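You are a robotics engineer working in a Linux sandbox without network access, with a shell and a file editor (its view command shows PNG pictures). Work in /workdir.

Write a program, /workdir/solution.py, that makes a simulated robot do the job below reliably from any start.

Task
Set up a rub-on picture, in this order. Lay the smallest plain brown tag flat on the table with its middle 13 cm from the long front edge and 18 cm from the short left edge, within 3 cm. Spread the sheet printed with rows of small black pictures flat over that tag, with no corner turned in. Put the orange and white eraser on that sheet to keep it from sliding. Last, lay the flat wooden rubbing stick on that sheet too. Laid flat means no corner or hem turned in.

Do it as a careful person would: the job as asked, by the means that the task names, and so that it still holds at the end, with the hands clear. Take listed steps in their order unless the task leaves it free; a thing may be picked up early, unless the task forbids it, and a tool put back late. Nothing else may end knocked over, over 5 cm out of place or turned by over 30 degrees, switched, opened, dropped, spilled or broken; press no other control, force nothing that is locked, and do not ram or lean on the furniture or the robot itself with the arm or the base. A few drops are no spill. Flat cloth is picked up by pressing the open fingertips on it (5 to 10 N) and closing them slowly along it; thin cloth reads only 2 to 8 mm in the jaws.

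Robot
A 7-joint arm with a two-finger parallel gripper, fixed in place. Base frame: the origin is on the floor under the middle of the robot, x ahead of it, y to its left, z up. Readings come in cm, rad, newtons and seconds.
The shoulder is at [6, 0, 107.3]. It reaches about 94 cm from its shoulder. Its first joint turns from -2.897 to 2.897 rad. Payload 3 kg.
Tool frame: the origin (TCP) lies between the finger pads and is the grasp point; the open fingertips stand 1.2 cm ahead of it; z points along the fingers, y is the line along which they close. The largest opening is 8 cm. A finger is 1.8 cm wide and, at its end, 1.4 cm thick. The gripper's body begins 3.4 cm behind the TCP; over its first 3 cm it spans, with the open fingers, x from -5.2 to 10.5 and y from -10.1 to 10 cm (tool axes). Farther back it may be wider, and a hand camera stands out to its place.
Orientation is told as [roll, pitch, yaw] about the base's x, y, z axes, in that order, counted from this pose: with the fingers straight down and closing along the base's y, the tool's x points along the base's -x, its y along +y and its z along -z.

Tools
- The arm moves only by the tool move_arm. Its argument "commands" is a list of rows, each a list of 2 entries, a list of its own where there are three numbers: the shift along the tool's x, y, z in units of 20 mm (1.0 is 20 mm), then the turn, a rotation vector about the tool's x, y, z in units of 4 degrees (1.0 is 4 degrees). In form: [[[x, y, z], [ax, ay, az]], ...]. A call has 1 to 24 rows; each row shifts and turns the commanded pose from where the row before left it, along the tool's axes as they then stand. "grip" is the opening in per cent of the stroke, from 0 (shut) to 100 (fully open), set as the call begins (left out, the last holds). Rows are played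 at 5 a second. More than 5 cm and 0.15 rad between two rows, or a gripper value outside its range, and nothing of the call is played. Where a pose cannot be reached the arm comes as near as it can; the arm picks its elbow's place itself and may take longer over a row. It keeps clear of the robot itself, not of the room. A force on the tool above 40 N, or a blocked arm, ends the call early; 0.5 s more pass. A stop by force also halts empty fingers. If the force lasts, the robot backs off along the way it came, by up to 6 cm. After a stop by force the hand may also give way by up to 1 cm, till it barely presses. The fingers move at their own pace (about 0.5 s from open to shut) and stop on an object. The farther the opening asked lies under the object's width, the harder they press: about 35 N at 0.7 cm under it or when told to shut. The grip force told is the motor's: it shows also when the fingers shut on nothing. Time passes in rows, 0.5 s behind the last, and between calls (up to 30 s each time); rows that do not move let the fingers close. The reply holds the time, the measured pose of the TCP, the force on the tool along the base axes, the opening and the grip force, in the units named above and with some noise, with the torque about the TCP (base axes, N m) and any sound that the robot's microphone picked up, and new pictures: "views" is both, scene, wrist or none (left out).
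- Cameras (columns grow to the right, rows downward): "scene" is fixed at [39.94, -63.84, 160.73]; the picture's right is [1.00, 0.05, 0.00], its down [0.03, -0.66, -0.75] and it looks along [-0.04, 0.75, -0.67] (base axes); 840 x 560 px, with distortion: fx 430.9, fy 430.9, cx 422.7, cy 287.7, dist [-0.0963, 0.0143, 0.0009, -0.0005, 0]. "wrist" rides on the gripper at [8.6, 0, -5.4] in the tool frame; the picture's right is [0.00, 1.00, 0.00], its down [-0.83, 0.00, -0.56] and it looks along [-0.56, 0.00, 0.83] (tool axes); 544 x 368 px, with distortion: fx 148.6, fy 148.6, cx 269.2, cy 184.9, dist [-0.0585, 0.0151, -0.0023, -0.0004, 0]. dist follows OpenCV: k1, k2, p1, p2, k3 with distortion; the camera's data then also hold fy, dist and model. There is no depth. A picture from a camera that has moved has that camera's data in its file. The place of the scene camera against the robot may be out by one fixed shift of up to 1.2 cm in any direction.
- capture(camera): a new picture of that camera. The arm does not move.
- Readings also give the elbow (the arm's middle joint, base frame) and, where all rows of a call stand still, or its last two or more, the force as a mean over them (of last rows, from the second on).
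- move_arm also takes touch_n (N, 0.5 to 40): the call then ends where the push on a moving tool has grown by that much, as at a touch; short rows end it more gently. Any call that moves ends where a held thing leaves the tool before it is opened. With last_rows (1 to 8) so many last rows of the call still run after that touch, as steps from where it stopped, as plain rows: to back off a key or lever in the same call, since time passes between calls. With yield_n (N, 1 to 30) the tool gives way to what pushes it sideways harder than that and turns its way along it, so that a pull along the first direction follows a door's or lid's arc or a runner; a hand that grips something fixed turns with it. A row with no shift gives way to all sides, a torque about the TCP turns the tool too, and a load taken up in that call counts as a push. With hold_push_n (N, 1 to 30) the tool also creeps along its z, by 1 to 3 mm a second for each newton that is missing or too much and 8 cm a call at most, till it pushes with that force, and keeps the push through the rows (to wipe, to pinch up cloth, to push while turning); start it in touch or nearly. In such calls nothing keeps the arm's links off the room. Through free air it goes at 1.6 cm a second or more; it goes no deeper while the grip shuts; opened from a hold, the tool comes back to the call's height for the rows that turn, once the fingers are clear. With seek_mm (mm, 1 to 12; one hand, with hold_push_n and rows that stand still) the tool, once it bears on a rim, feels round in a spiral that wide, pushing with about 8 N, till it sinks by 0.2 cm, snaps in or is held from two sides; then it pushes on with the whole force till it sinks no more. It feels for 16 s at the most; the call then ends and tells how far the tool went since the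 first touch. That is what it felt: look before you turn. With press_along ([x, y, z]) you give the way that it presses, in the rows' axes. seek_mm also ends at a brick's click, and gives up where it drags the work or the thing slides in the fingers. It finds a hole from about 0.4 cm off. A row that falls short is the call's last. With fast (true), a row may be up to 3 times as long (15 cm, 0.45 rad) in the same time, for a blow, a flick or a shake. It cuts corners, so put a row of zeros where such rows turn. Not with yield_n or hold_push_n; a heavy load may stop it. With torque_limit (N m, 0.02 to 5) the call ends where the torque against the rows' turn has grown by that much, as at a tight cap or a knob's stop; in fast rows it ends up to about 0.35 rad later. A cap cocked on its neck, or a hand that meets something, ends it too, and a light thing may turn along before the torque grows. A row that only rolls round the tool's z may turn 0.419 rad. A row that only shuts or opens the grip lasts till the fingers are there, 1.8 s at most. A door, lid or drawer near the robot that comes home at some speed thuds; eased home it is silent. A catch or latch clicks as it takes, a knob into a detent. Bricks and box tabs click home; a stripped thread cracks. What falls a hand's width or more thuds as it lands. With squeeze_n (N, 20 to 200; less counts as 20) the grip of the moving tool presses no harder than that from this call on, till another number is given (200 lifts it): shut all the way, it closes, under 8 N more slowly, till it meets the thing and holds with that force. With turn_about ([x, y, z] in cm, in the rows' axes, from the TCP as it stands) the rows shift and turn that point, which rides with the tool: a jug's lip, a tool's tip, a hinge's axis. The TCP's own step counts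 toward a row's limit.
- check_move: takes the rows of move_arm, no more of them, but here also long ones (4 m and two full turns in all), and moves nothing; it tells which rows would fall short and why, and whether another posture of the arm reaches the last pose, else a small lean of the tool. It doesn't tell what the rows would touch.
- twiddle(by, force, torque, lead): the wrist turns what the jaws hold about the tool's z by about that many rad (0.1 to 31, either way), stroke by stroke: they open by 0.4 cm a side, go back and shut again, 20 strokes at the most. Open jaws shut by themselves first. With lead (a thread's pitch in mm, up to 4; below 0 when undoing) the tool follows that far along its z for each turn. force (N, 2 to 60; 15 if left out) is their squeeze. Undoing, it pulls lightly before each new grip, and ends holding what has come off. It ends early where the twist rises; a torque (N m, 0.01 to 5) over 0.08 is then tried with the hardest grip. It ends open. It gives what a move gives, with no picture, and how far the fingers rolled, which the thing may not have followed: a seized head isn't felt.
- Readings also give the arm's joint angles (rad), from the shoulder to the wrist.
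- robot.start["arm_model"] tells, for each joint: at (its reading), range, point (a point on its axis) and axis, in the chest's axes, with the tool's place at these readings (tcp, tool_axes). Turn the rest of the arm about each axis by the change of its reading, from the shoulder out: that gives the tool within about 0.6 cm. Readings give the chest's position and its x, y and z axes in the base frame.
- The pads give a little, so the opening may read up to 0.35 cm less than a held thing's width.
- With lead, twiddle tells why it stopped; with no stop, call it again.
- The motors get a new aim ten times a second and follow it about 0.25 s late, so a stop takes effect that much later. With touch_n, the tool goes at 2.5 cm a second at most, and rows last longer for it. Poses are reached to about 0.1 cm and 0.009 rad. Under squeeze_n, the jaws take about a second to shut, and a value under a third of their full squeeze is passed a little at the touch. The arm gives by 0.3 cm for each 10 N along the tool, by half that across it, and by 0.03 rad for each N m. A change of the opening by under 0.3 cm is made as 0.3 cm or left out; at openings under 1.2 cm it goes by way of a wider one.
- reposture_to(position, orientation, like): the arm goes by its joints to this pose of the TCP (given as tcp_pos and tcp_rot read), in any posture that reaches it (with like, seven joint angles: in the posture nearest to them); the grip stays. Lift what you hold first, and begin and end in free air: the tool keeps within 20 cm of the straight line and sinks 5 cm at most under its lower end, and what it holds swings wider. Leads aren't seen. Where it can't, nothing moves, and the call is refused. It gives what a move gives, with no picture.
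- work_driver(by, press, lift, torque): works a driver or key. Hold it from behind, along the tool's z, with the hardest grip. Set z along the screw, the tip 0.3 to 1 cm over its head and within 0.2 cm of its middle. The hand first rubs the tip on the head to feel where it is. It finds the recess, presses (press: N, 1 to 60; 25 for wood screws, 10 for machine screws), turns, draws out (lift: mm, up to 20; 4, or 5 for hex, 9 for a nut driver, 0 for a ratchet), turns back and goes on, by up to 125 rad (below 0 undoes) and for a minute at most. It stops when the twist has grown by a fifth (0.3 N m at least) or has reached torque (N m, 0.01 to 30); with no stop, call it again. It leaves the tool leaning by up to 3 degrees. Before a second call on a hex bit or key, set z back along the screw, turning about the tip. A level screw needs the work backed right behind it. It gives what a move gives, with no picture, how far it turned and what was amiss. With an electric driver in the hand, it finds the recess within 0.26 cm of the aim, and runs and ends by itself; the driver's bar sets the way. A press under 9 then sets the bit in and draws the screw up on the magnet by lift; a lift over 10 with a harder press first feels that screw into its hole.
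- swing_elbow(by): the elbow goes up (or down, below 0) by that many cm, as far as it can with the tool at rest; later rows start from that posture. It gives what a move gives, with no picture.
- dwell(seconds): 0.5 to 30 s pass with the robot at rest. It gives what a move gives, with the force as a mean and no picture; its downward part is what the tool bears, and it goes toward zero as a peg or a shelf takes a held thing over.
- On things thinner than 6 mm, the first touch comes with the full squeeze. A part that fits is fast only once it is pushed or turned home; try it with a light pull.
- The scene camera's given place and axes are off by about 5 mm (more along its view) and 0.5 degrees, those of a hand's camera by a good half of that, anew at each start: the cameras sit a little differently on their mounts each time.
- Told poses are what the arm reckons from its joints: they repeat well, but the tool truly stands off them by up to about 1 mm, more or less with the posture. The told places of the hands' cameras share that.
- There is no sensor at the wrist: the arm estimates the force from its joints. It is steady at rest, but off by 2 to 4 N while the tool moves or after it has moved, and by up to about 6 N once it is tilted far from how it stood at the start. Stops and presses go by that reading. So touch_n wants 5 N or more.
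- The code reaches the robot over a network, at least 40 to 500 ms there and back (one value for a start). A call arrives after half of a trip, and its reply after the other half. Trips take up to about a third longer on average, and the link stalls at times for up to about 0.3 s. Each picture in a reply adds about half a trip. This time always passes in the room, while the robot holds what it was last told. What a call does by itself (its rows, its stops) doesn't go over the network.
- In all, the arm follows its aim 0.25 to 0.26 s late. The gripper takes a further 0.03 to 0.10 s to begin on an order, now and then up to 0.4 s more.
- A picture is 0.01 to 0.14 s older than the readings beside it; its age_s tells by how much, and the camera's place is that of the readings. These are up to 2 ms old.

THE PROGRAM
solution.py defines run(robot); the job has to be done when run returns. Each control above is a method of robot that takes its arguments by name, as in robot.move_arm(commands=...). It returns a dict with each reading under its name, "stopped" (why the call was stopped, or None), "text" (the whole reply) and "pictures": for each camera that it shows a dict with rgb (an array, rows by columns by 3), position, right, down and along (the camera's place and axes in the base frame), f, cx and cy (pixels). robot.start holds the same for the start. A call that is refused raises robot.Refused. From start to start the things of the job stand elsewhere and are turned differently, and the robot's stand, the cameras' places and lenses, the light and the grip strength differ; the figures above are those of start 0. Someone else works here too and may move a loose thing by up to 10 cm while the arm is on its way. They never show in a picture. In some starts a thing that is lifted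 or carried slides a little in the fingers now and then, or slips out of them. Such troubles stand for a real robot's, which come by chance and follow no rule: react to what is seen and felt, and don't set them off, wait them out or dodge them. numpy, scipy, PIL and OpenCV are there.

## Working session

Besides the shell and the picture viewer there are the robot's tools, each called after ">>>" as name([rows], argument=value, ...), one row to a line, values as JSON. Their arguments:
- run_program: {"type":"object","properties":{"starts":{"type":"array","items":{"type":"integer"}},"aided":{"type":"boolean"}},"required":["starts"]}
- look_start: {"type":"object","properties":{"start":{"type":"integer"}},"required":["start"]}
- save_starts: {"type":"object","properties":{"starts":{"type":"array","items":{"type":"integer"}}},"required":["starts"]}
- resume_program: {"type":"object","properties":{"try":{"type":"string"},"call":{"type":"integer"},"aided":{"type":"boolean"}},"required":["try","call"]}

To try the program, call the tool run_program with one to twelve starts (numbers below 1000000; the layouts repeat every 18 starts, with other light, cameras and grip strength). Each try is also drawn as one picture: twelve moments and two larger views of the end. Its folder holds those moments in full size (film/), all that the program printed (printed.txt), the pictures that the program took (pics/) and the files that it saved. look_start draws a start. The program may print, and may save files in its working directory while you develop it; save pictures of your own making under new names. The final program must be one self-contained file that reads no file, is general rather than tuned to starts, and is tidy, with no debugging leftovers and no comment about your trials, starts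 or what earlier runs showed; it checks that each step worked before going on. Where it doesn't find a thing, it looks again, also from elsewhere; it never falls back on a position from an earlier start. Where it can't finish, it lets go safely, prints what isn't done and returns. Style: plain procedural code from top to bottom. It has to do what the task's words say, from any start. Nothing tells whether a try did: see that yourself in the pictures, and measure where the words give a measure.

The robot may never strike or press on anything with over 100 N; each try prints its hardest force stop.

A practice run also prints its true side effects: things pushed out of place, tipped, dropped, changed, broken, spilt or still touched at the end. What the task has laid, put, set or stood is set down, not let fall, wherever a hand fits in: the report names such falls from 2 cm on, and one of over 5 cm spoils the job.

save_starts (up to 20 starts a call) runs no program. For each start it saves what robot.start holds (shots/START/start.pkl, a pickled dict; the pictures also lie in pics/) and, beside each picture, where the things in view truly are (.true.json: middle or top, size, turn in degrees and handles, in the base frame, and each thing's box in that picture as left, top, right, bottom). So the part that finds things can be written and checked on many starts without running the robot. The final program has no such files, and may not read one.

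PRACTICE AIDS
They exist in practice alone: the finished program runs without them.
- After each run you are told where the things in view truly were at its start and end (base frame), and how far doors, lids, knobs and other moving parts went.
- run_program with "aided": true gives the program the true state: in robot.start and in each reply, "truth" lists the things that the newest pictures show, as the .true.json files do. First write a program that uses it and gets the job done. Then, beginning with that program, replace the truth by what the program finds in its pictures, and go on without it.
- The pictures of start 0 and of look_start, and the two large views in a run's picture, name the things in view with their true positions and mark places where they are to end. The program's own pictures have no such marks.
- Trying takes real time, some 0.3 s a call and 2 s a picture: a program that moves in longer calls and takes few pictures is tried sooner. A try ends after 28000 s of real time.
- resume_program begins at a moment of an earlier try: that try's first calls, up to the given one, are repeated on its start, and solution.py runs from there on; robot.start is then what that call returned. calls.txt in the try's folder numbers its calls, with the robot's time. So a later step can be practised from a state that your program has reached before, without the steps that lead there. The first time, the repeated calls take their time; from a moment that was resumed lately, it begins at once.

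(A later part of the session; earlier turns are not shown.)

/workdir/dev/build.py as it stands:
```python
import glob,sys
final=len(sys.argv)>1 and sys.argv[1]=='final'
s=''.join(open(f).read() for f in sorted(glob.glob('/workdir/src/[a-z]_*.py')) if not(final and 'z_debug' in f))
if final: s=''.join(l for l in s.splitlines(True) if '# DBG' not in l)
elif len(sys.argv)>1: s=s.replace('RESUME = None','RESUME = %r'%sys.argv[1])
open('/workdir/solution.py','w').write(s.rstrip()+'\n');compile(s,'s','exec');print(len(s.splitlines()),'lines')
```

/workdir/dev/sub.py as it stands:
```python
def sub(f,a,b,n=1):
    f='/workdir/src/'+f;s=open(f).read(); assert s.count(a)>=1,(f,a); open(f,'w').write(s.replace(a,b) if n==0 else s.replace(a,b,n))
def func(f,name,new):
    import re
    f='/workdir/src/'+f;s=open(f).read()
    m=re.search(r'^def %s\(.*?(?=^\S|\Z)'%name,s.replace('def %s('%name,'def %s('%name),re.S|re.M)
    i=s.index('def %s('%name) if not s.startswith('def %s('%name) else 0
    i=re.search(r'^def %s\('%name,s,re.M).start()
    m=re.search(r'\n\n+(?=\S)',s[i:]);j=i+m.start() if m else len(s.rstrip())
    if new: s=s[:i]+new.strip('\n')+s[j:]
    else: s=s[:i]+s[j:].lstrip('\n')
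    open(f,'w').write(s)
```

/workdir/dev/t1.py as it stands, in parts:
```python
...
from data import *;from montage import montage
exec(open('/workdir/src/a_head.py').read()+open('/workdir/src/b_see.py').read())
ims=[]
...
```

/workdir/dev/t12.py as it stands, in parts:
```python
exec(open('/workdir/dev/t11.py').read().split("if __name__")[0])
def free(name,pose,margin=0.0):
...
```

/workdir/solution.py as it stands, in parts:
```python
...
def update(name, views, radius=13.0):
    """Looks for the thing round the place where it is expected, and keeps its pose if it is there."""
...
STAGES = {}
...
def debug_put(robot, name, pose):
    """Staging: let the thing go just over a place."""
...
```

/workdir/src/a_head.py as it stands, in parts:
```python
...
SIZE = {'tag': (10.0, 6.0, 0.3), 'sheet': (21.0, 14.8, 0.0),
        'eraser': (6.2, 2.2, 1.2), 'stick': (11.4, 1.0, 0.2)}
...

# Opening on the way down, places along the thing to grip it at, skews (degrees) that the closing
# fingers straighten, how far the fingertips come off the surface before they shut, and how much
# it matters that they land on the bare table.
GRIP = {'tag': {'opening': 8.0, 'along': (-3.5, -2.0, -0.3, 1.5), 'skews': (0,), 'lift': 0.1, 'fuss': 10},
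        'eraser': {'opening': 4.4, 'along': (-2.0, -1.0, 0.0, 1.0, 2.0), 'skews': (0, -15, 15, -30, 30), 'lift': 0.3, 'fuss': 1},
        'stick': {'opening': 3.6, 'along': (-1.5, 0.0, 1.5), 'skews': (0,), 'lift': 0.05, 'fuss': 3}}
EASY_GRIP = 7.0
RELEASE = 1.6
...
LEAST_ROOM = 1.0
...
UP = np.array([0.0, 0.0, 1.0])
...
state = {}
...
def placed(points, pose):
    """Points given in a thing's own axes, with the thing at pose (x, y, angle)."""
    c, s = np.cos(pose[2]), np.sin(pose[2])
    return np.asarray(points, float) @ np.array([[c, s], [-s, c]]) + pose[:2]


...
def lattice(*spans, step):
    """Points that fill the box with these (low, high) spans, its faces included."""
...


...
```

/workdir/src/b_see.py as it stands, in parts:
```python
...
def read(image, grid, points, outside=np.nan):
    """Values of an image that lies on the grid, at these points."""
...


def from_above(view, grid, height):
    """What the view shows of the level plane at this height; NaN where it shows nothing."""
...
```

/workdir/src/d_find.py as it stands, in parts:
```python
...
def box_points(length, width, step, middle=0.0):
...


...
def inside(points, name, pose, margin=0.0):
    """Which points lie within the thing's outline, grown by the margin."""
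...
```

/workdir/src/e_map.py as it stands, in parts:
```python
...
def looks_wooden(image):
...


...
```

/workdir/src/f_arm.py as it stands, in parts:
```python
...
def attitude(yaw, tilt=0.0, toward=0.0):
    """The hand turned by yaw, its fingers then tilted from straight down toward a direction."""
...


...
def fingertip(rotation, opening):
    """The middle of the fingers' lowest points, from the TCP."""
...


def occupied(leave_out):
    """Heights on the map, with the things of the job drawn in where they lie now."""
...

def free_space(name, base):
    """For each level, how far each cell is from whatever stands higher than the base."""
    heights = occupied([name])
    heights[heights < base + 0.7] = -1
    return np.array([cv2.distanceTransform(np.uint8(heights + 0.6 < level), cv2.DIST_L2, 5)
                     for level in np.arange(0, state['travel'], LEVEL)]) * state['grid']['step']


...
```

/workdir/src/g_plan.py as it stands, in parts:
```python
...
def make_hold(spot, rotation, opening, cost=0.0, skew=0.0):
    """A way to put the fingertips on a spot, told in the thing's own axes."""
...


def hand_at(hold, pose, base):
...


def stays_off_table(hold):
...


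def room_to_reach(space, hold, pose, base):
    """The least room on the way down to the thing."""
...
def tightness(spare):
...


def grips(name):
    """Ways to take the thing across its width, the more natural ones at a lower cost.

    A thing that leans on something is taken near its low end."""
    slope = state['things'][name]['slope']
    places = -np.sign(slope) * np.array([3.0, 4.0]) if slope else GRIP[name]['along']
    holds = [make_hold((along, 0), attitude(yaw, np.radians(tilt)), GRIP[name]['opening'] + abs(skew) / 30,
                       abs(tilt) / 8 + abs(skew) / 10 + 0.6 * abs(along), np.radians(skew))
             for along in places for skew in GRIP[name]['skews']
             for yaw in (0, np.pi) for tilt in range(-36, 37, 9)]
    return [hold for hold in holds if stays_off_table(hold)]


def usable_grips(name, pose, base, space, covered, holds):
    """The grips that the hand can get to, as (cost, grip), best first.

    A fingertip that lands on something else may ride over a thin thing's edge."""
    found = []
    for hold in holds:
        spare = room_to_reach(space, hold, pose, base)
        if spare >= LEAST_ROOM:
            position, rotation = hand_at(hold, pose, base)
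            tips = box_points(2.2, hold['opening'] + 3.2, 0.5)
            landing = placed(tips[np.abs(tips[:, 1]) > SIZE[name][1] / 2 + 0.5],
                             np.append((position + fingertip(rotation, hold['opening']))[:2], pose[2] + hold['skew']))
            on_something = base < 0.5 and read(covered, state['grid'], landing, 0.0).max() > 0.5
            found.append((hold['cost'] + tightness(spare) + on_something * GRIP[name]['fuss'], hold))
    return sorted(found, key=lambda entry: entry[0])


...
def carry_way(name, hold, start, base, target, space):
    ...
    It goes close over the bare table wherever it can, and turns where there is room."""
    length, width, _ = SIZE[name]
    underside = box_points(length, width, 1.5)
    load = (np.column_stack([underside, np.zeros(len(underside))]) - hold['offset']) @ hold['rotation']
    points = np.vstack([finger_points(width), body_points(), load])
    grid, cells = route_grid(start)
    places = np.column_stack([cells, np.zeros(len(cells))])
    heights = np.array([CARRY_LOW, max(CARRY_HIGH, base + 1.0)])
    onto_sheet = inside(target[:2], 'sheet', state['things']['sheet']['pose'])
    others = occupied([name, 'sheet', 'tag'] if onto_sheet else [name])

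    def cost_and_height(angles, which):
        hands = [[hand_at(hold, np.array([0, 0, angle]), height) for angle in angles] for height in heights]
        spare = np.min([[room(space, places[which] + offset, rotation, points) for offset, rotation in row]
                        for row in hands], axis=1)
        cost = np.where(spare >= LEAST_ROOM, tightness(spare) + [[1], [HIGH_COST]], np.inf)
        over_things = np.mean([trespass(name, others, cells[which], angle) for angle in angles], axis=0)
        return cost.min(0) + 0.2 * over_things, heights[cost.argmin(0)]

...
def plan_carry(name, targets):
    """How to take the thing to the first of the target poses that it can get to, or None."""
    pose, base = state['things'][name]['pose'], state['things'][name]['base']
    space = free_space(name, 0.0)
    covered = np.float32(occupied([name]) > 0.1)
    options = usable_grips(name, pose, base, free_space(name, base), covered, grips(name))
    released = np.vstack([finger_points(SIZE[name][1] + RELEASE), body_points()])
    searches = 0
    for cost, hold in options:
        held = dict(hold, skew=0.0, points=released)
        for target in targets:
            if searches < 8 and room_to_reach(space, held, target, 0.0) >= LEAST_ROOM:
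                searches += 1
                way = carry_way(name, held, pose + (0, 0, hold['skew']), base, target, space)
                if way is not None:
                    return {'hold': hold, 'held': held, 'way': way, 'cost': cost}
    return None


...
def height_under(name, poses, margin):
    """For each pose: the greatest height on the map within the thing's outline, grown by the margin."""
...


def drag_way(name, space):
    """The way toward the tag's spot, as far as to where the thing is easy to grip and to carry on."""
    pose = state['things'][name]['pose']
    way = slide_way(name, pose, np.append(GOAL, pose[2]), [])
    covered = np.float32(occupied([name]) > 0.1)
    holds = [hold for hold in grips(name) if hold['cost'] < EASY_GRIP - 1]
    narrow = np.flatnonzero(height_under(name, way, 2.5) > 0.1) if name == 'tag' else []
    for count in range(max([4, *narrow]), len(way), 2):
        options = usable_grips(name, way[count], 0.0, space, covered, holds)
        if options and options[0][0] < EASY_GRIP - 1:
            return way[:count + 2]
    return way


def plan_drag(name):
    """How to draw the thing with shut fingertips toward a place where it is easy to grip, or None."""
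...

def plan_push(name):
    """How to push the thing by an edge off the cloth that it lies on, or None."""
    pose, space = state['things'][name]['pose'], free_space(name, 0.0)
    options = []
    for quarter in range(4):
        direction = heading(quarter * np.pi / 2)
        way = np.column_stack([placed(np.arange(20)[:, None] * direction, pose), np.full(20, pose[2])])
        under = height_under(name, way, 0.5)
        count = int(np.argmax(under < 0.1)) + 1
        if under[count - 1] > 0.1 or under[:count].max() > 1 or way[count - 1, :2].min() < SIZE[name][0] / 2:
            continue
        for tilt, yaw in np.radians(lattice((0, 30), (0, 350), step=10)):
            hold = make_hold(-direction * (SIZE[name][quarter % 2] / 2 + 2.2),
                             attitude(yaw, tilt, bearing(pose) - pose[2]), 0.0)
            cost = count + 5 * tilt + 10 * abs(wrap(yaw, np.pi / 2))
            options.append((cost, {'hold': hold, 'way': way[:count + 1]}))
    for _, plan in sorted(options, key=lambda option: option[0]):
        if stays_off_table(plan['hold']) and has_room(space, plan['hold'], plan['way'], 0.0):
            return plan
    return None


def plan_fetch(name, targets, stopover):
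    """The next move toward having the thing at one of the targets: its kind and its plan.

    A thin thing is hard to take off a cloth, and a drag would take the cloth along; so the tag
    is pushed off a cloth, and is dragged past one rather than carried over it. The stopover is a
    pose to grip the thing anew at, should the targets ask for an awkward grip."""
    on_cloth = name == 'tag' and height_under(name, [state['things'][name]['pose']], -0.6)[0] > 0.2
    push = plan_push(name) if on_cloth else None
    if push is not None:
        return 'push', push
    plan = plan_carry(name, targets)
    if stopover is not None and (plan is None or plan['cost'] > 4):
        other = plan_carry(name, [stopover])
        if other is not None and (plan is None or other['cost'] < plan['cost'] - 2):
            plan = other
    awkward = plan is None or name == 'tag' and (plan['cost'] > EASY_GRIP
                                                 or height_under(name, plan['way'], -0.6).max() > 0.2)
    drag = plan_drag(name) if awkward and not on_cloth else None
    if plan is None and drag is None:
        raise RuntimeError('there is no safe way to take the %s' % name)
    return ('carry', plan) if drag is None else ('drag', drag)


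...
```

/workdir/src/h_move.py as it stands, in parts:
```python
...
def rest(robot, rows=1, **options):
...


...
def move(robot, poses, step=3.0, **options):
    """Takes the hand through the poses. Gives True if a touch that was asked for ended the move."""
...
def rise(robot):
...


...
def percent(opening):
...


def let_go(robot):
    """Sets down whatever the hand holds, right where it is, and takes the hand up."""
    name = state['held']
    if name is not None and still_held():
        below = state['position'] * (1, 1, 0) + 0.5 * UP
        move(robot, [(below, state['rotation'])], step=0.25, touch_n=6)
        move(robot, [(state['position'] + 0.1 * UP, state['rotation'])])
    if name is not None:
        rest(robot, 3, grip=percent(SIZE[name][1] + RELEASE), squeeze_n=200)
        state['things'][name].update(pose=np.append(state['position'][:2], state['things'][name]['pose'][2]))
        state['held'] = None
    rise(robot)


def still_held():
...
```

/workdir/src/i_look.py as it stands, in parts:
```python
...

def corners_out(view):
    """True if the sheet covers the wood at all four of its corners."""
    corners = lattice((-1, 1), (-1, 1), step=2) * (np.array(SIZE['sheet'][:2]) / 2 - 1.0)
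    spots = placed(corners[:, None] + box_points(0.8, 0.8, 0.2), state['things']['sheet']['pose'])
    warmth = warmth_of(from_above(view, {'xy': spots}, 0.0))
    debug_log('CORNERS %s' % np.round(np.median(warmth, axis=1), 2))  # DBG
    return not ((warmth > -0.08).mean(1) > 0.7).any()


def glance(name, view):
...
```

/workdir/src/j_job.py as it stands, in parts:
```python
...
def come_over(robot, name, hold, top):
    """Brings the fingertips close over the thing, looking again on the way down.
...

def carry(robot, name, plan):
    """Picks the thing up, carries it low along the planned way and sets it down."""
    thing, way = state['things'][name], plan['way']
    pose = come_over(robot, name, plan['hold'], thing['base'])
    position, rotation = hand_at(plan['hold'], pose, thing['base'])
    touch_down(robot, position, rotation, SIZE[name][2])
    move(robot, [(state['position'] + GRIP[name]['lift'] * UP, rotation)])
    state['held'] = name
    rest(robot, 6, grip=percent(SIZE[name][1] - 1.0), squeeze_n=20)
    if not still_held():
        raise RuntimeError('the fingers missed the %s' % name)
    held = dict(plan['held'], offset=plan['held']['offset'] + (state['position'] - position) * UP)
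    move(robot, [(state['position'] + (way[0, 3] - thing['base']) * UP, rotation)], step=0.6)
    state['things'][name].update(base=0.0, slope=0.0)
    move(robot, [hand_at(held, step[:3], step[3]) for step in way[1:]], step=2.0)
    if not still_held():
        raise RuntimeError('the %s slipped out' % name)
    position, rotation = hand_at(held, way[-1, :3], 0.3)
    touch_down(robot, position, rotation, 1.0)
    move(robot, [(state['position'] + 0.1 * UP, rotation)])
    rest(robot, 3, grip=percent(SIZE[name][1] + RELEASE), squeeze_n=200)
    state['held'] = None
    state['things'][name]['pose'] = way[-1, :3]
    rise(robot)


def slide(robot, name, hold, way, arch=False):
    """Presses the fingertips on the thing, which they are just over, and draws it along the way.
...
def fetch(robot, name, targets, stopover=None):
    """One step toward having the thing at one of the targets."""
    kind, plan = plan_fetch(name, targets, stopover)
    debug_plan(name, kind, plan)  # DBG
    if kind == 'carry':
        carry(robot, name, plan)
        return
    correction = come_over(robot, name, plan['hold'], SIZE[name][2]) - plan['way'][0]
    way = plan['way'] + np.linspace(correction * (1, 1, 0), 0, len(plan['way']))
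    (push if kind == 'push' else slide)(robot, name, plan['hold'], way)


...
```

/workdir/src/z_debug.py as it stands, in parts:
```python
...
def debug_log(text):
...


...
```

```bash
cd /workdir && grep -E "stopped in row [0-9]+: the force|PLAN|MISHAP" -A0 runs/017_start15/log.txt | grep -v "^--" | cut -c1-100; awk '/from \(26.7 12.9 91\) to \(38/{p=1} p{print; n++} n>16{exit}' runs/017_start15/log.txt | cut -c1-150
```

```text
PLAN tag drag c0.0 off[ 1.1 -2. ] yaw186 tilt12 skew0 from (15.7 48.3 90) to (13.8 22.3 90)
  #33 note<move t76.5 p[17.85, 49.34, 1.85] yaw186 tilt12 F[2.6, 0.2, 3.5] w0.00/24 q1 0.34 q7 -1.35
PLAN tag carry c0.2 off[-0.3  0. ] yaw255 tilt0 skew0 from (14.0 25.1 75) to (18.0 13.0 0)
  #47 note<move t109.5 p[14.06, 24.87, 1.3] yaw255 tilt0 F[0.1, -0.8, 1.7] w7.99/0 q1 0.50 q7 -2.35 
  #52 note<move t122.9 p[17.67, 13.0, 1.38] yaw180 tilt0 F[2.1, 1.6, 1.9] w5.92/18 q1 0.67 q7 -1.00 
  #66 note<move t150.7 p[17.5, 12.98, 1.31] yaw180 tilt0 F[-0.4, 0.0, 1.9] w8.00/0 q1 0.56 q7 -0.97 
  #81 note<move t186.0 p[25.42, 22.38, 1.31] yaw57 tilt0 F[2.1, 0.0, 1.5] w7.99/0 q1 0.46 q7 0.93 st
PLAN tag push c0.0 off[ 7.2 -0. ] yaw58 tilt0 skew0 from (26.0 30.0 58) to (21.2 22.4 58)
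  #100 note<move t226.1 p[30.06, 36.38, 1.53] yaw58 tilt0 F[1.5, 0.6, 3.2] w0.00/16 q1 0.26 q7 0.77 
PLAN tag carry c0.2 off[-0.3  0. ] yaw237 tilt0 skew0 from (21.4 23.7 57) to (18.0 13.0 0)
  #111 note<move t254.9 p[21.25, 23.33, 1.51] yaw237 tilt0 F[1.4, 0.2, 1.7] w8.00/0 q1 0.51 q7 -2.15
MISHAP a move was stopped: stopped in row 15: the held thing left the tool; the commanded pose is no
PLAN tag carry c0.2 off[-0.3  0. ] yaw180 tilt0 skew0 from (21.1 19.2 0) to (18.0 13.0 0)
  #126 note<move t287.9 p[20.76, 19.27, 1.28] yaw180 tilt0 F[0.4, 2.8, 1.9] w8.00/0 q1 0.50 q7 -1.10
  #131 note<move t297.8 p[17.65, 13.08, 1.37] yaw180 tilt0 F[1.5, -0.8, 3.0] w5.92/18 q1 0.56 q7 -0.
  #143 note<move t323.6 p[44.65, 16.85, 1.41] yaw197 tilt0 F[1.3, 0.2, 2.0] w8.00/0 q1 0.03 q7 -1.86
  #154 note<move t351.1 p[27.57, 13.17, 1.4] yaw180 tilt0 F[0.7, 1.0, 1.1] w8.00/0 q1 0.38 q7 -1.17 
  #166 note<move t378.5 p[34.68, 12.92, 1.4] yaw180 tilt0 F[0.7, 0.3, 1.6] w8.00/0 q1 0.25 q7 -1.32 
  #177 note<move t406.1 p[24.58, 4.82, 1.41] yaw90 tilt0 F[0.6, 0.4, 0.5] w8.00/0 q1 0.49 q7 0.55 st
PLAN eraser carry c0.0 off[ 0. -0.] yaw122 tilt0 skew0 from (57.1 32.8 -58) to (15.8 13.3 -89)
  #192 note<move t441.3 p[57.17, 32.82, 1.3] yaw121 tilt0 F[1.0, 0.5, 2.0] w4.40/0 q1 -0.20 q7 -0.74
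  #198 note<move t457.0 p[15.75, 13.31, 1.91] yaw91 tilt0 F[1.4, 0.9, 3.5] w2.14/18 q1 0.33 q7 0.64 
PLAN stick carry c0.0 off[0. 0.] yaw180 tilt0 skew0 from (62.7 20.0 -180) to (21.3 13.3 91)
  #212 note<move t487.3 p[62.73, 20.07, 4.3] yaw180 tilt0 F[1.9, 0.7, 2.1] w3.61/0 q1 -0.32 q7 -1.93
MISHAP a move was stopped: stopped in row 19: the held thing left the tool; the commanded pose is no
PLAN stick carry c0.0 off[0. 0.] yaw91 tilt0 skew0 from (27.1 12.7 91) to (21.3 13.3 91)
  #228 note<move t531.1 p[27.21, 13.11, 1.45] yaw91 tilt0 F[1.0, 0.2, 0.0] w3.56/0 q1 0.38 q7 0.38 s
MISHAP the fingers missed the stick
PLAN stick carry c0.0 off[0. 0.] yaw91 tilt0 skew0 from (27.1 12.7 91) to (20.1 13.2 92)
  #241 note<move t562.7 p[27.19, 13.08, 1.47] yaw91 tilt0 F[0.8, -0.4, 1.9] w3.58/0 q1 0.36 q7 0.38 
MISHAP the fingers missed the stick
PLAN stick carry c0.0 off[0. 0.] yaw91 tilt0 skew0 from (27.2 12.7 91) to (20.2 13.3 92)
  #254 note<move t595.9 p[27.19, 13.16, 1.45] yaw91 tilt0 F[1.1, 1.4, 3.4] w3.55/0 q1 0.35 q7 0.38 s
MISHAP the fingers missed the stick
PLAN stick carry c0.0 off[0. 0.] yaw92 tilt0 skew0 from (27.2 12.9 92) to (20.1 13.3 93)
  #267 note<move t628.1 p[27.18, 13.1, 1.44] yaw91 tilt0 F[0.4, 0.1, 2.4] w3.56/0 q1 0.35 q7 0.39 st
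MISHAP the fingers missed the stick
PLAN stick carry c0.0 off[0. 0.] yaw91 tilt0 skew0 from (27.0 12.9 91) to (20.1 13.3 93)
  #280 note<move t660.3 p[27.02, 13.05, 1.39] yaw90 tilt0 F[1.1, 1.1, 2.2] w3.56/0 q1 0.37 q7 0.41 s
MISHAP the fingers missed the stick
PLAN stick carry c3.0 off[0. 0.] yaw91 tilt0 skew0 from (26.7 12.9 91) to (38.0 12.0 90)
  #297 note<move t699.5 p[26.71, 13.11, 1.4] yaw91 tilt0 F[1.3, 1.4, 3.8] w3.62/0 q1 0.36 q7 0.40 st
  #302 note<move t710.0 p[38.0, 12.01, 1.32] yaw90 tilt0 F[-0.7, 1.2, 2.1] w0.90/20 q1 0.24 q7 0.18 
PLAN stick carry c0.0 off[0. 0.] yaw89 tilt0 skew0 from (37.9 11.8 89) to (20.3 13.2 93)
  #320 note<move t748.6 p[37.9, 12.09, 1.32] yaw90 tilt0 F[0.3, 1.0, 1.8] w3.62/0 q1 0.16 q7 0.17 st
  #325 note<move t759.5 p[20.32, 13.24, 1.69] yaw93 tilt0 F[1.3, 1.6, 2.9] w0.89/19 q1 0.32 q7 0.50 
PLAN stick carry c3.0 off[0. 0.] yaw91 tilt0 skew0 from (26.7 12.9 91) to (38.0 12.0 90)
  #291 note<fly t689.7 p[26.73, 12.95, 23.05] yaw92 tilt0 F[0.4, 0.2, 1.7] w8.00/0 q1 0.38 q7 0.38  
  #292 note<move t691.6 p[26.75, 12.92, 9.19] yaw91 tilt0 F[1.4, 1.6, 1.2] w3.64/0 q1 0.37 q7 0.39  
  #293 note<rest t692.6 p[26.76, 12.9, 9.16] yaw91 tilt0 F[1.6, 1.7, 1.2] w3.64/0 q1 0.37 q7 0.39  
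    see stick (26.7 13.1 91) b0.0 s0.98 truth (26.8 12.9 -89)
  #294 note<move t694.2 p[26.72, 12.93, 4.04] yaw92 tilt0 F[-0.2, 2.3, 3.5] w3.64/0 q1 0.36 q7 0.38  
  #295 note<rest t695.3 p[26.73, 12.92, 4.04] yaw92 tilt0 F[-0.2, 2.3, 3.4] w3.64/0 q1 0.36 q7 0.38  
    see stick (26.7 13.1 91) b0.0 s0.99 truth (26.8 12.9 -89)
  #296 note<move t697.3 p[26.73, 13.11, 2.2] yaw91 tilt0 F[1.3, 0.2, 2.3] w3.64/0 q1 0.36 q7 0.40  
  #297 note<move t699.5 p[26.71, 13.11, 1.4] yaw91 tilt0 F[1.3, 1.4, 3.8] w3.62/0 q1 0.36 q7 0.40 stopped in row 7: the force on the tool changed by a
  #298 note<move t700.5 p[26.71, 13.11, 1.41] yaw91 tilt0 F[1.2, 1.4, 3.7] w3.62/0 q1 0.36 q7 0.40  
  #299 note<rest t703.5 p[26.76, 13.05, 1.4] yaw91 tilt0 F[1.0, 0.4, 3.3] w0.90/20 q1 0.36 q7 0.39  
  #300 note<move t705.0 p[26.75, 13.06, 2.83] yaw91 tilt0 F[1.7, 2.0, 1.0] w0.90/20 q1 0.36 q7 0.39  
  #301 note<move t707.2 p[38.05, 12.0, 2.71] yaw90 tilt1 F[1.9, 1.7, 1.3] w0.90/20 q1 0.24 q7 0.16  
  #302 note<move t710.0 p[38.0, 12.01, 1.32] yaw90 tilt0 F[-0.7, 1.2, 2.1] w0.90/20 q1 0.24 q7 0.18 stopped in row 9: the force on the tool changed by
  #303 note<move t711.0 p[38.0, 12.03, 1.45] yaw90 tilt0 F[0.1, 0.7, 1.5] w0.90/20 q1 0.24 q7 0.19  
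  #304 note<rest t712.7 p[38.0, 12.03, 1.43] yaw90 tilt0 F[0.1, 0.7, 1.5] w2.60/0 q1 0.24 q7 0.19  
```

```bash
cd /workdir && python - <<'EOF'
import glob
from PIL import Image
fs=sorted(glob.glob('runs/017_start15/pics/*_wrist.png'))
print([f[-13:-10] for f in fs])
EOF
grep -n "" runs/017_start15/calls.txt | sed -n '250,275p' | cut -c1-140
```

```text
['000', '002', '005', '007', '010', '012', '015', '017', '020', '022', '025', '027', '030', '033', '037', '039', '052', '056', '058', '074', '076', '080', '083', '095', '099', '101', '115', '118', '121', '124', '131', '135', '137', '148', '152', '154', '167', '170', '173', '182', '185', '195', '199', '208', '211', '220', '222', '226', '228', '242', '244', '247', '250', '262', '265', '267', '276', '279', '281', '290', '293', '295', '304', '307', '309', '318', '321', '323', '332', '334', '336', '339', '341', '354', '356', '358', '360', '364', '366', '378']
250:250 589.0 s move_arm
251:251 590.6 s move_arm
252:252 591.7 s move_arm
253:253 593.6 s move_arm
254:254 595.9 s move_arm
255:255 596.9 s move_arm
256:256 599.9 s move_arm
257:257 601.6 s move_arm
258:258 604.1 s move_arm
259:259 609.4 s reposture_to
260:260 610.9 s move_arm
261:261 618.2 s reposture_to
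262:262 620.1 s move_arm
263:263 621.1 s move_arm
264:264 622.9 s move_arm
265:265 624.0 s move_arm
266:266 625.9 s move_arm
267:267 628.1 s move_arm
268:268 629.2 s move_arm
269:269 632.2 s move_arm
270:270 633.9 s move_arm
271:271 636.5 s move_arm
272:272 641.7 s reposture_to
273:273 643.1 s move_arm
274:274 650.7 s reposture_to
275:275 652.6 s move_arm
```

```bash
cd /workdir && python - <<'EOF'
import glob
from PIL import Image
fs=sorted(glob.glob('runs/017_start9/pics/*_wrist.png'))
print(len(fs))
im=Image.open(fs[-1]).resize((1088,736),Image.LANCZOS); im.save('/tmp/a.png')
EOF
```

```text
63
```

View /tmp/a.png

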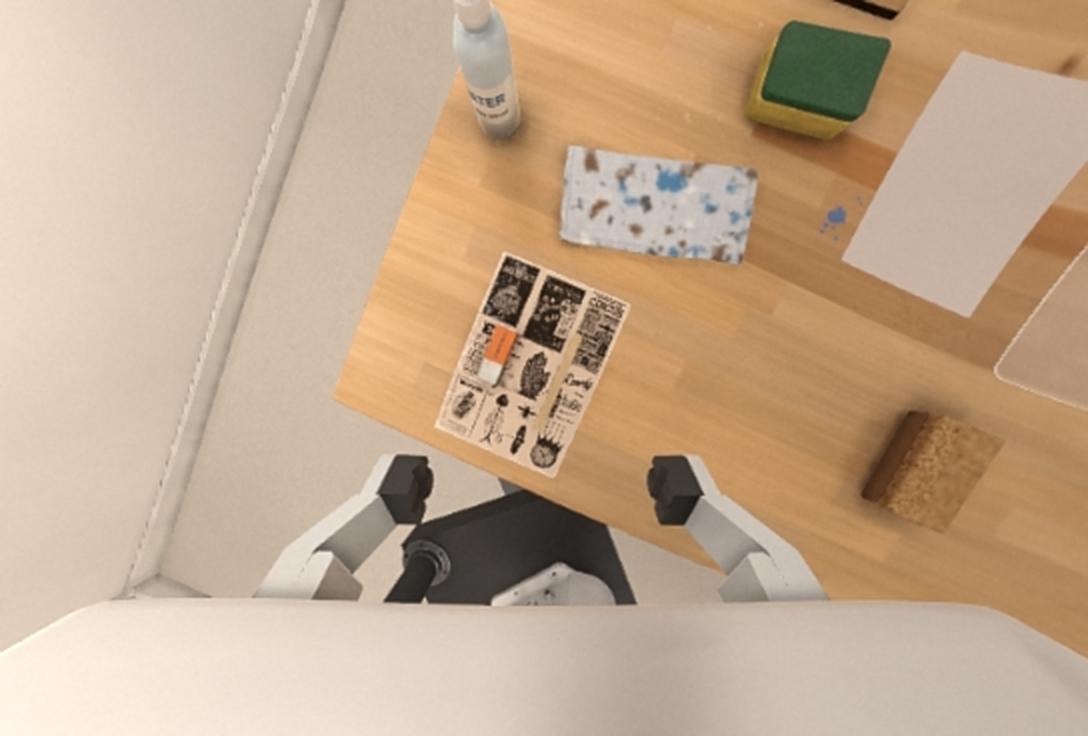

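```bash
cd /workdir && cat > /tmp/e3.py <<'EOF'
import sys
sys.path.insert(0,'/workdir/dev')
from sub import *
func('i_look.py','corners_out','''
def corners_out(view):
    """True if the sheet covers the wood at all four of its corners."""
    corners = lattice((-1, 1), (-1, 1), step=2) * (np.array(SIZE['sheet'][:2]) / 2 - 1.0)
    spots = placed(corners[:, None] + box_points(0.8, 0.8, 0.2), state['things']['sheet']['pose'])
    wooden = looks_wooden(from_above(view, {'xy': spots}, 0.0)).mean(1)
    debug_log('CORNERS %s' % np.round(wooden, 2))  # DBG
    return wooden.max() < 0.9
''')
func('g_plan.py','plan_push','')
func('j_job.py','push','')
func('g_plan.py','plan_fetch','''
def plan_fetch(name, targets, stopover):
    """The next move toward having the thing at one of the targets: its kind and its plan.

    The tag is dragged past a cloth rather than carried over it, but never off one, which would
    come along. The stopover is a pose to grip the thing anew at, should the targets ask for an
    awkward grip."""
    plan = plan_carry(name, targets)
    if stopover is not None and (plan is None or plan['cost'] > 4):
        other = plan_carry(name, [stopover])
        if other is not None and (plan is None or other['cost'] < plan['cost'] - 2):
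            plan = other
    on_cloth = height_under(name, [state['things'][name]['pose']], -0.6)[0] > 0.2
    awkward = plan is None or (name == 'tag' and not on_cloth and
                               (plan['cost'] > EASY_GRIP or height_under(name, plan['way'], -0.6).max() > 0.2))
    drag = plan_drag(name) if awkward else None
    if plan is None and drag is None:
        raise RuntimeError('there is no safe way to take the %s' % name)
    return ('carry', plan) if drag is None else ('drag', drag)
''')
sub('j_job.py', """        carry(robot, name, plan)
        return
    correction = come_over(robot, name, plan['hold'], SIZE[name][2]) - plan['way'][0]
    way = plan['way'] + np.linspace(correction * (1, 1, 0), 0, len(plan['way']))
    (push if kind == 'push' else slide)(robot, name, plan['hold'], way)
""", """        carry(robot, name, plan)
    else:
        correction = come_over(robot, name, plan['hold'], SIZE[name][2]) - plan['way'][0]
        slide(robot, name, plan['hold'], plan['way'] + np.linspace(correction * (1, 1, 0), 0, len(plan['way'])))
""")
sub('a_head.py', """# Opening on the way down, places""", """# Openings on the way down, places""")
sub('a_head.py', "{'opening': 8.0,", "{'openings': (8.0,),")
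sub('a_head.py', "{'opening': 4.4,", "{'openings': (4.4,),")
sub('a_head.py', "{'opening': 3.6,", "{'openings': (3.6, 2.0),")
func('g_plan.py','grips','''
def grips(name):
    """Ways to take the thing across its width, the more natural ones at a lower cost.

    A thing that leans on something is taken near its low end."""
    slope, openings = state['things'][name]['slope'], GRIP[name]['openings']
    places = -np.sign(slope) * np.array([3.0, 4.0]) if slope else GRIP[name]['along']
    holds = [make_hold((along, 0), attitude(yaw, np.radians(tilt)), opening + abs(skew) / 30,
                       abs(tilt) / 8 + abs(skew) / 10 + 0.6 * abs(along) + openings[0] - opening, np.radians(skew))
             for opening in openings for along in places for skew in GRIP[name]['skews']
             for yaw in (0, np.pi) for tilt in range(-36, 37, 9)]
    return [hold for hold in holds if stays_off_table(hold)]
''')
func('g_plan.py','usable_grips','''
def usable_grips(name, pose, base, space, holds):
    """The grips that the hand can get to, as (cost, grip), best first.

    A fingertip that lands on something else may ride over a thin thing's edge. Such a grip is
    made as narrow as can be, and beside the sheet the fingertips stay down while they shut."""
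    things, found = state['things'], []
    covered = np.float32(occupied(others_than(name, pose)) > 0)
    for hold in holds:
        spare = room_to_reach(space, hold, pose, base)
        if spare < LEAST_ROOM:
            continue
        position, rotation = hand_at(hold, pose, base)
        tips = box_points(2.2, hold['opening'] + 3.2, 0.5)
        landing = placed(tips[np.abs(tips[:, 1]) > SIZE[name][1] / 2 + 0.4],
                         np.append((position + fingertip(rotation, hold['opening']))[:2], pose[2] + hold['skew']))
        uneven = base < 0.5 and read(covered, state['grid'], landing, 0.0).max() > 0.5
        stay_down = uneven and name == 'stick' and 0 < inside(landing, 'sheet', things['sheet']['pose']).mean() <= 0.5
        cost = hold['cost'] + tightness(spare) + uneven * GRIP[name]['fuss']
        found.append((cost, dict(hold, lift=-0.05 if stay_down else GRIP[name]['lift'])))
    return sorted(found, key=lambda entry: entry[0])
''')
EOF
echo
```

```text
(no output)
```

```bash
cd /workdir && cat >> /tmp/e3.py <<'EOF'
func('g_plan.py','usable_grips','''
def usable_grips(name, pose, base, space, holds):
    """The grips that the hand can get to, as (cost, grip), best first.

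    A fingertip that lands on something else may ride over a thin thing's edge. Where just one
    lands on the sheet, the fingers shut that much lower."""
    covered = np.float32(surroundings(name, pose) > 0)
    found = []
    for hold in holds:
        spare = room_to_reach(space, hold, pose, base)
        if spare < LEAST_ROOM:
            continue
        position, rotation = hand_at(hold, pose, base)
        middle = np.append((position + fingertip(rotation, hold['opening']))[:2], pose[2] + hold['skew'])
        tips = box_points(2.2, hold['opening'] + 3.2, 0.5)
        tracks = [placed(tips[side * tips[:, 1] > SIZE[name][1] / 2 + 0.4], middle) for side in (-1, 1)]
        uneven = base < 0.5 and read(covered, state['grid'], np.vstack(tracks), 0.0).max() > 0.5
        astride = sum(inside(track, 'sheet', state['things']['sheet']['pose']).any() for track in tracks) == 1
        cost = hold['cost'] + tightness(spare) + uneven * GRIP[name]['fuss'] * hold['opening']
        found.append((cost, dict(hold, lift=GRIP[name]['lift'] - 0.1 * astride)))
    return sorted(found, key=lambda entry: entry[0])
''')
sub('a_head.py', "'fuss': 10}", "'fuss': 1.25}")
sub('a_head.py', "'fuss': 1}", "'fuss': 0.25}")
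sub('a_head.py', "'fuss': 3}", "'fuss': 1.5}")
sub('a_head.py', "# it matters that they land on the bare table.", "# it matters (per cm of opening) that they land on the bare table.")
sub('f_arm.py', "def free_space(name, base):", '''def surroundings(name, pose):
    """Heights round the thing at this pose. Once it is on the sheet, the sheet counts as bare."""
    on_it = inside(pose[:2], 'sheet', state['things']['sheet']['pose'])
    return occupied([name, 'sheet', 'tag'] if on_it else [name])


def free_space(name, base):''')
sub('g_plan.py', """    onto_sheet = inside(target[:2], 'sheet', state['things']['sheet']['pose'])
    others = occupied([name, 'sheet', 'tag'] if onto_sheet else [name])
""", """    others = surroundings(name, target)
""")
sub('g_plan.py', """    covered = np.float32(occupied([name]) > 0.1)
    options = usable_grips(name, pose, base, free_space(name, base), covered, grips(name))
""", """    options = usable_grips(name, pose, base, free_space(name, base), grips(name))
""")
sub('g_plan.py', """    covered = np.float32(occupied([name]) > 0.1)
    holds = [""", """    holds = [""")
sub('g_plan.py', "usable_grips(name, way[count], 0.0, space, covered, holds)", "usable_grips(name, way[count], 0.0, space, holds)")
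sub('j_job.py', "GRIP[name]['lift'] * UP", "plan['hold']['lift'] * UP")
func('h_move.py','let_go','''
def let_go(robot):
    """Sets down whatever the hand holds, right where it is, and takes the hand up."""
    name = state['held']
    if name is not None:
        if still_held():
            below = state['position'] * (1, 1, 0) + 0.5 * UP
            move(robot, [(below, state['rotation'])], step=0.25, touch_n=6)
        move(robot, [(state['position'] + (0.1 if still_held() else 0.4) * UP, state['rotation'])])
        rest(robot, 3, grip=percent(SIZE[name][1] + RELEASE), squeeze_n=200)
        state['things'][name].update(pose=np.append(state['position'][:2], state['things'][name]['pose'][2]))
        state['held'] = None
    rise(robot)
''')
EOF
python /tmp/e3.py && grep -n "covered" src/g_plan.py && python dev/build.py && cat >> solution.py <<'EOF'


def _k():
    return int(abs(state['shoulder'][0] * 7 + state['shoulder'][1] * 3)) % 3


def _stage(robot):
    pose = [np.array([22., 36, np.pi / 2]), np.array([28., 35, 0.3]), np.array([26., 30, 1.0])][_k()]
    debug_log('staging to %s' % pose)
    debug_put(robot, 'tag', pose)


def _stage2(robot):
    sheet = state['things']['sheet']['pose']
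    pose = np.append(placed((0, -7.4 - [1.0, 1.7, 2.4][_k()]), sheet), sheet[2] + 0.05)
    debug_log('staging to %s' % pose)
    debug_put(robot, 'stick', pose)
STAGES.update(tag=_stage, stick=_stage2)
EOF
```

```text
50:    covered = np.float32(surroundings(name, pose) > 0)
60:        uneven = base < 0.5 and read(covered, state['grid'], np.vstack(tracks), 0.0).max() > 0.5
106:    covered = np.float32((heights > 0) | (state['grid']['xy'] < 0.5).any(-1))
107:    covered = covered + cv2.GaussianBlur(covered, (0, 0), 0.8 / state['grid']['step'])
109:    return read(covered, state['grid'], cells[:, None] + np.stack([rim.real, rim.imag], -1), 2.0).sum(1)
1616 lines
```

>>> run_program(starts=[1,9,15,2], aided=true)

```text
start 1: the program ran to its end; ended at 394 s after 203 calls; force stops 0; side effects: none; picture: runs/018_start1/film.png
truly, at the start (base frame, cm): small tag middle [35.3, 69.9, 90.1], turned -45.0 degrees; near left table corner top [14.1, 45.3, 90.0], turned -45.0 degrees; rub-on transfer sheet middle [36.1, 29.0, 90.0], its own corners [[24.6, 23.2, 90.1], [37.7, 16.3, 90.0], [47.5, 34.8, 90.0], [34.4, 41.7, 90.1]], 100% lying open; eraser middle [51.9, 44.5, 90.6], turned -72.0 degrees; wooden rubbing stick middle [50.9, 18.4, 93.1], turned -45.0 degrees; mister button middle [22.2, 69.7, 103.4], slid to -0.0 (shut 0.0, open 0.7); water mister middle [22.2, 69.7, 96.0], turned -45.0 degrees; cotton rag middle [38.1, 53.6, 90.1], its own corners [[27.3, 56.7, 90.1], [42.2, 43.5, 90.1], [42.6, 43.7, 90.3], [27.6, 56.6, 90.3]], 53% lying open; sponge middle [51.2, 59.8, 91.6]
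truly, at the end (base frame, cm): small tag middle [14.3, 45.5, 90.1], turned -135.0 degrees; near left table corner top [14.1, 45.3, 90.0], turned -45.0 degrees; rub-on transfer sheet middle [15.2, 44.7, 90.2], its own corners [[2.6, 42.4, 90.0], [13.1, 32.0, 90.0], [27.8, 46.9, 90.0], [17.3, 57.3, 90.0]], 100% lying open; eraser middle [13.3, 46.6, 90.9], turned -135.0 degrees; wooden rubbing stick middle [17.4, 42.8, 90.4], turned -136.0 degrees; mister button middle [22.2, 69.7, 103.4], slid to -0.0 (shut 0.0, open 0.7); cotton rag middle [38.1, 53.6, 90.1], its own corners [[27.3, 56.7, 90.1], [42.2, 43.5, 90.1], [42.6, 43.7, 90.3], [27.7, 56.6, 90.3]], 53% lying open; water mister middle [22.2, 69.7, 96.0], turned -45.0 degrees
truly, parts that move: mister button slides from 0 (shut) to 7 (open) mm: -0 at the start, -0 to -0 on the way, -0 at the end
Done.

start 9: the program ran to its end; ended at 184 s after 96 calls; force stops 0; side effects: none; picture: runs/018_start9/film.png
truly, at the start (base frame, cm): small tag middle [36.4, 73.2, 90.1], turned -45.0 degrees; near left table corner top [14.1, 45.3, 90.0], turned -45.0 degrees; rub-on transfer sheet middle [36.1, 29.0, 90.0], its own corners [[24.6, 23.2, 90.1], [37.7, 16.2, 90.0], [47.5, 34.8, 90.0], [34.5, 41.7, 90.1]], 100% lying open; eraser middle [54.6, 47.9, 90.6], turned -127.0 degrees; wooden rubbing stick middle [50.9, 18.4, 93.1], turned -45.0 degrees; sanding block middle [50.9, 18.4, 91.5], turned 45.0 degrees
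truly, at the end (base frame, cm): small tag middle [14.6, 44.7, 90.1], turned -135.0 degrees; near left table corner top [14.1, 45.3, 90.0], turned -45.0 degrees; rub-on transfer sheet middle [36.1, 29.0, 90.0], its own corners [[24.6, 23.2, 90.1], [37.7, 16.2, 90.0], [47.5, 34.8, 90.0], [34.5, 41.7, 90.1]], 100% lying open; eraser middle [54.6, 47.9, 90.6], turned -127.0 degrees; wooden rubbing stick middle [50.9, 18.4, 93.1], turned -45.0 degrees; mister button middle [22.3, 69.6, 103.4], slid to -0.0 (shut 0.0, open 0.7); water mister middle [22.3, 69.6, 96.0], turned -45.0 degrees; cotton rag middle [37.9, 53.7, 90.1], its own corners [[27.2, 56.8, 90.1], [42.1, 43.6, 90.1], [42.5, 43.9, 90.3], [27.5, 56.8, 90.3]], 53% lying open
truly, parts that move: mister button slides from 0 (shut) to 7 (open) mm: -0 at the start, -0 to -0 on the way, -0 at the end
mishap: the tag slipped out
Stopped: a move was stopped: stopped in row 1: the held thing left the tool; the commanded pose is now the measured one
Not done: the sheet over the tag; the sheet's corners flat; the eraser on the sheet; the stick on the sheet

start 15: the program ran to its end; ended at 1026 s after 501 calls; force stops 0; side effects: none; picture: runs/018_start15/film.png
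truly, at the start (base frame, cm): small tag middle [82.4, 28.9, 90.1], turned -90.0 degrees; near left table corner top [47.0, 27.0, 90.0], turned -90.0 degrees; rub-on transfer sheet middle [51.0, 0.0, 90.0], its own corners [[38.8, 4.0, 90.1], [43.1, -10.2, 90.0], [63.2, -4.0, 90.0], [58.9, 10.1, 90.1]], 100% lying open; eraser middle [66.8, -12.5, 90.6], turned -149.0 degrees; wooden rubbing stick middle [54.0, -18.0, 93.1], turned -90.0 degrees; mister button middle [70.0, 38.5, 103.4], slid to -0.0 (shut 0.0, open 0.7); water mister middle [70.0, 38.5, 96.0], turned -90.0 degrees; cotton rag middle [69.8, 16.0, 90.1], its own corners [[64.4, 25.7, 90.1], [65.6, 5.9, 90.1], [66.1, 5.8, 90.3], [64.6, 25.5, 90.3]], 53% lying open
truly, at the end (base frame, cm): small tag middle [47.2, 26.6, 90.1], turned 180.0 degrees; near left table corner top [47.0, 27.0, 90.0], turned -90.0 degrees; rub-on transfer sheet middle [47.1, 25.4, 90.2], its own corners [[36.7, 32.9, 90.0], [36.5, 18.1, 90.0], [57.5, 17.9, 90.0], [57.6, 32.7, 90.0]], 100% lying open; eraser middle [47.1, 28.7, 90.9], turned 179.0 degrees; wooden rubbing stick middle [46.9, 16.9, 90.5], turned -176.0 degrees; sanding block middle [54.2, -18.0, 91.5], turned 0.0 degrees; cotton rag middle [69.6, 15.8, 90.1], its own corners [[63.7, 25.2, 90.1], [65.7, 5.7, 90.1], [66.2, 5.5, 90.3], [63.9, 25.0, 90.3]], 54% lying open; white backing paper middle [81.3, -8.2, 90.0], its own corners [[70.9, -0.6, 90.0], [70.7, -15.4, 90.0], [91.8, -15.7, 90.0], [91.9, -0.9, 90.0]], 100% lying open; sponge middle [83.5, 11.0, 91.6]; mister button middle [70.0, 38.5, 103.4], slid to -0.0 (shut 0.0, open 0.7)
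truly, parts that move: mister button slides from 0 (shut) to 7 (open) mm: -0 at the start, -0 to -0 on the way, -0 at the end
mishap: a move was stopped: stopped in row 18: the held thing left the tool; the commanded pose is now the measured one
mishap: the fingers missed the stick
mishap: the stick is not to be seen
mishap: the stick is not to be seen
mishap: the stick is not to be seen
mishap: the stick is not to be seen
mishap: the stick is not to be seen
mishap: the stick is not to be seen
mishap: the stick is not to be seen
mishap: the stick is not to be seen
mishap: the stick is not to be seen
mishap: the stick is not to be seen
mishap: the stick is not to be seen
mishap: the stick is not to be seen
Stopped: the stick is not to be seen
Not done: the stick on the sheet

start 2: the program ran to its end; ended at 652 s after 296 calls; force stops 0; side effects: none; picture: runs/018_start2/film.png
truly, at the start (base frame, cm): small tag middle [17.5, 67.5, 90.1], turned -45.0 degrees; near left table corner top [14.1, 52.3, 90.0], turned -45.0 degrees; rub-on transfer sheet middle [36.0, 36.1, 90.0], its own corners [[24.6, 30.3, 90.1], [37.7, 23.3, 90.0], [47.5, 41.9, 90.0], [34.4, 48.8, 90.1]], 100% lying open; eraser middle [49.3, 48.4, 90.6], turned 5.0 degrees; wooden rubbing stick middle [50.9, 25.5, 93.1], turned -45.0 degrees; cotton rag middle [38.1, 60.7, 90.1], its own corners [[27.3, 63.8, 90.1], [42.2, 50.6, 90.1], [42.6, 50.8, 90.3], [27.6, 63.7, 90.3]], 53% lying open; mister button middle [22.2, 76.7, 103.4], slid to -0.0 (shut 0.0, open 0.7); sanding block middle [50.9, 25.5, 91.5], turned 45.0 degrees; water mister middle [22.2, 76.7, 96.0], turned -45.0 degrees; sponge middle [51.2, 66.8, 91.6]
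truly, at the end (base frame, cm): small tag middle [14.2, 52.4, 90.1], turned -135.0 degrees; near left table corner top [14.1, 52.3, 90.0], turned -45.0 degrees; rub-on transfer sheet middle [15.1, 51.6, 90.2], its own corners [[2.5, 49.1, 90.0], [13.2, 38.9, 90.0], [27.7, 54.0, 90.0], [17.0, 64.3, 90.0]], 100% lying open; eraser middle [13.3, 53.8, 90.9], turned 45.0 degrees; wooden rubbing stick middle [16.9, 49.6, 90.4], turned 46.0 degrees; cotton rag middle [38.2, 61.0, 90.1], its own corners [[27.5, 64.0, 90.1], [42.2, 51.0, 90.1], [42.7, 51.2, 90.3], [27.8, 63.9, 90.3]], 53% lying open; water mister middle [22.2, 76.7, 96.0], turned -45.0 degrees
truly, parts that move: mister button slides from 0 (shut) to 7 (open) mm: -0 at the start, -0 to -0 on the way, -0 at the end
mishap: a move was stopped: stopped in row 12: the held thing left the tool; the commanded pose is now the measured one
mishap: a move was stopped: stopped in row 15: the held thing left the tool; the commanded pose is now the measured one
mishap: a move was stopped: stopped in row 14: the held thing left the tool; the commanded pose is now the measured one
mishap: a move was stopped: stopped in row 6: the held thing left the tool; the commanded pose is now the measured one
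mishap: a move was stopped: stopped in row 13: the held thing left the tool; the commanded pose is now the measured one
mishap: the fingers missed the stick
Done.
```

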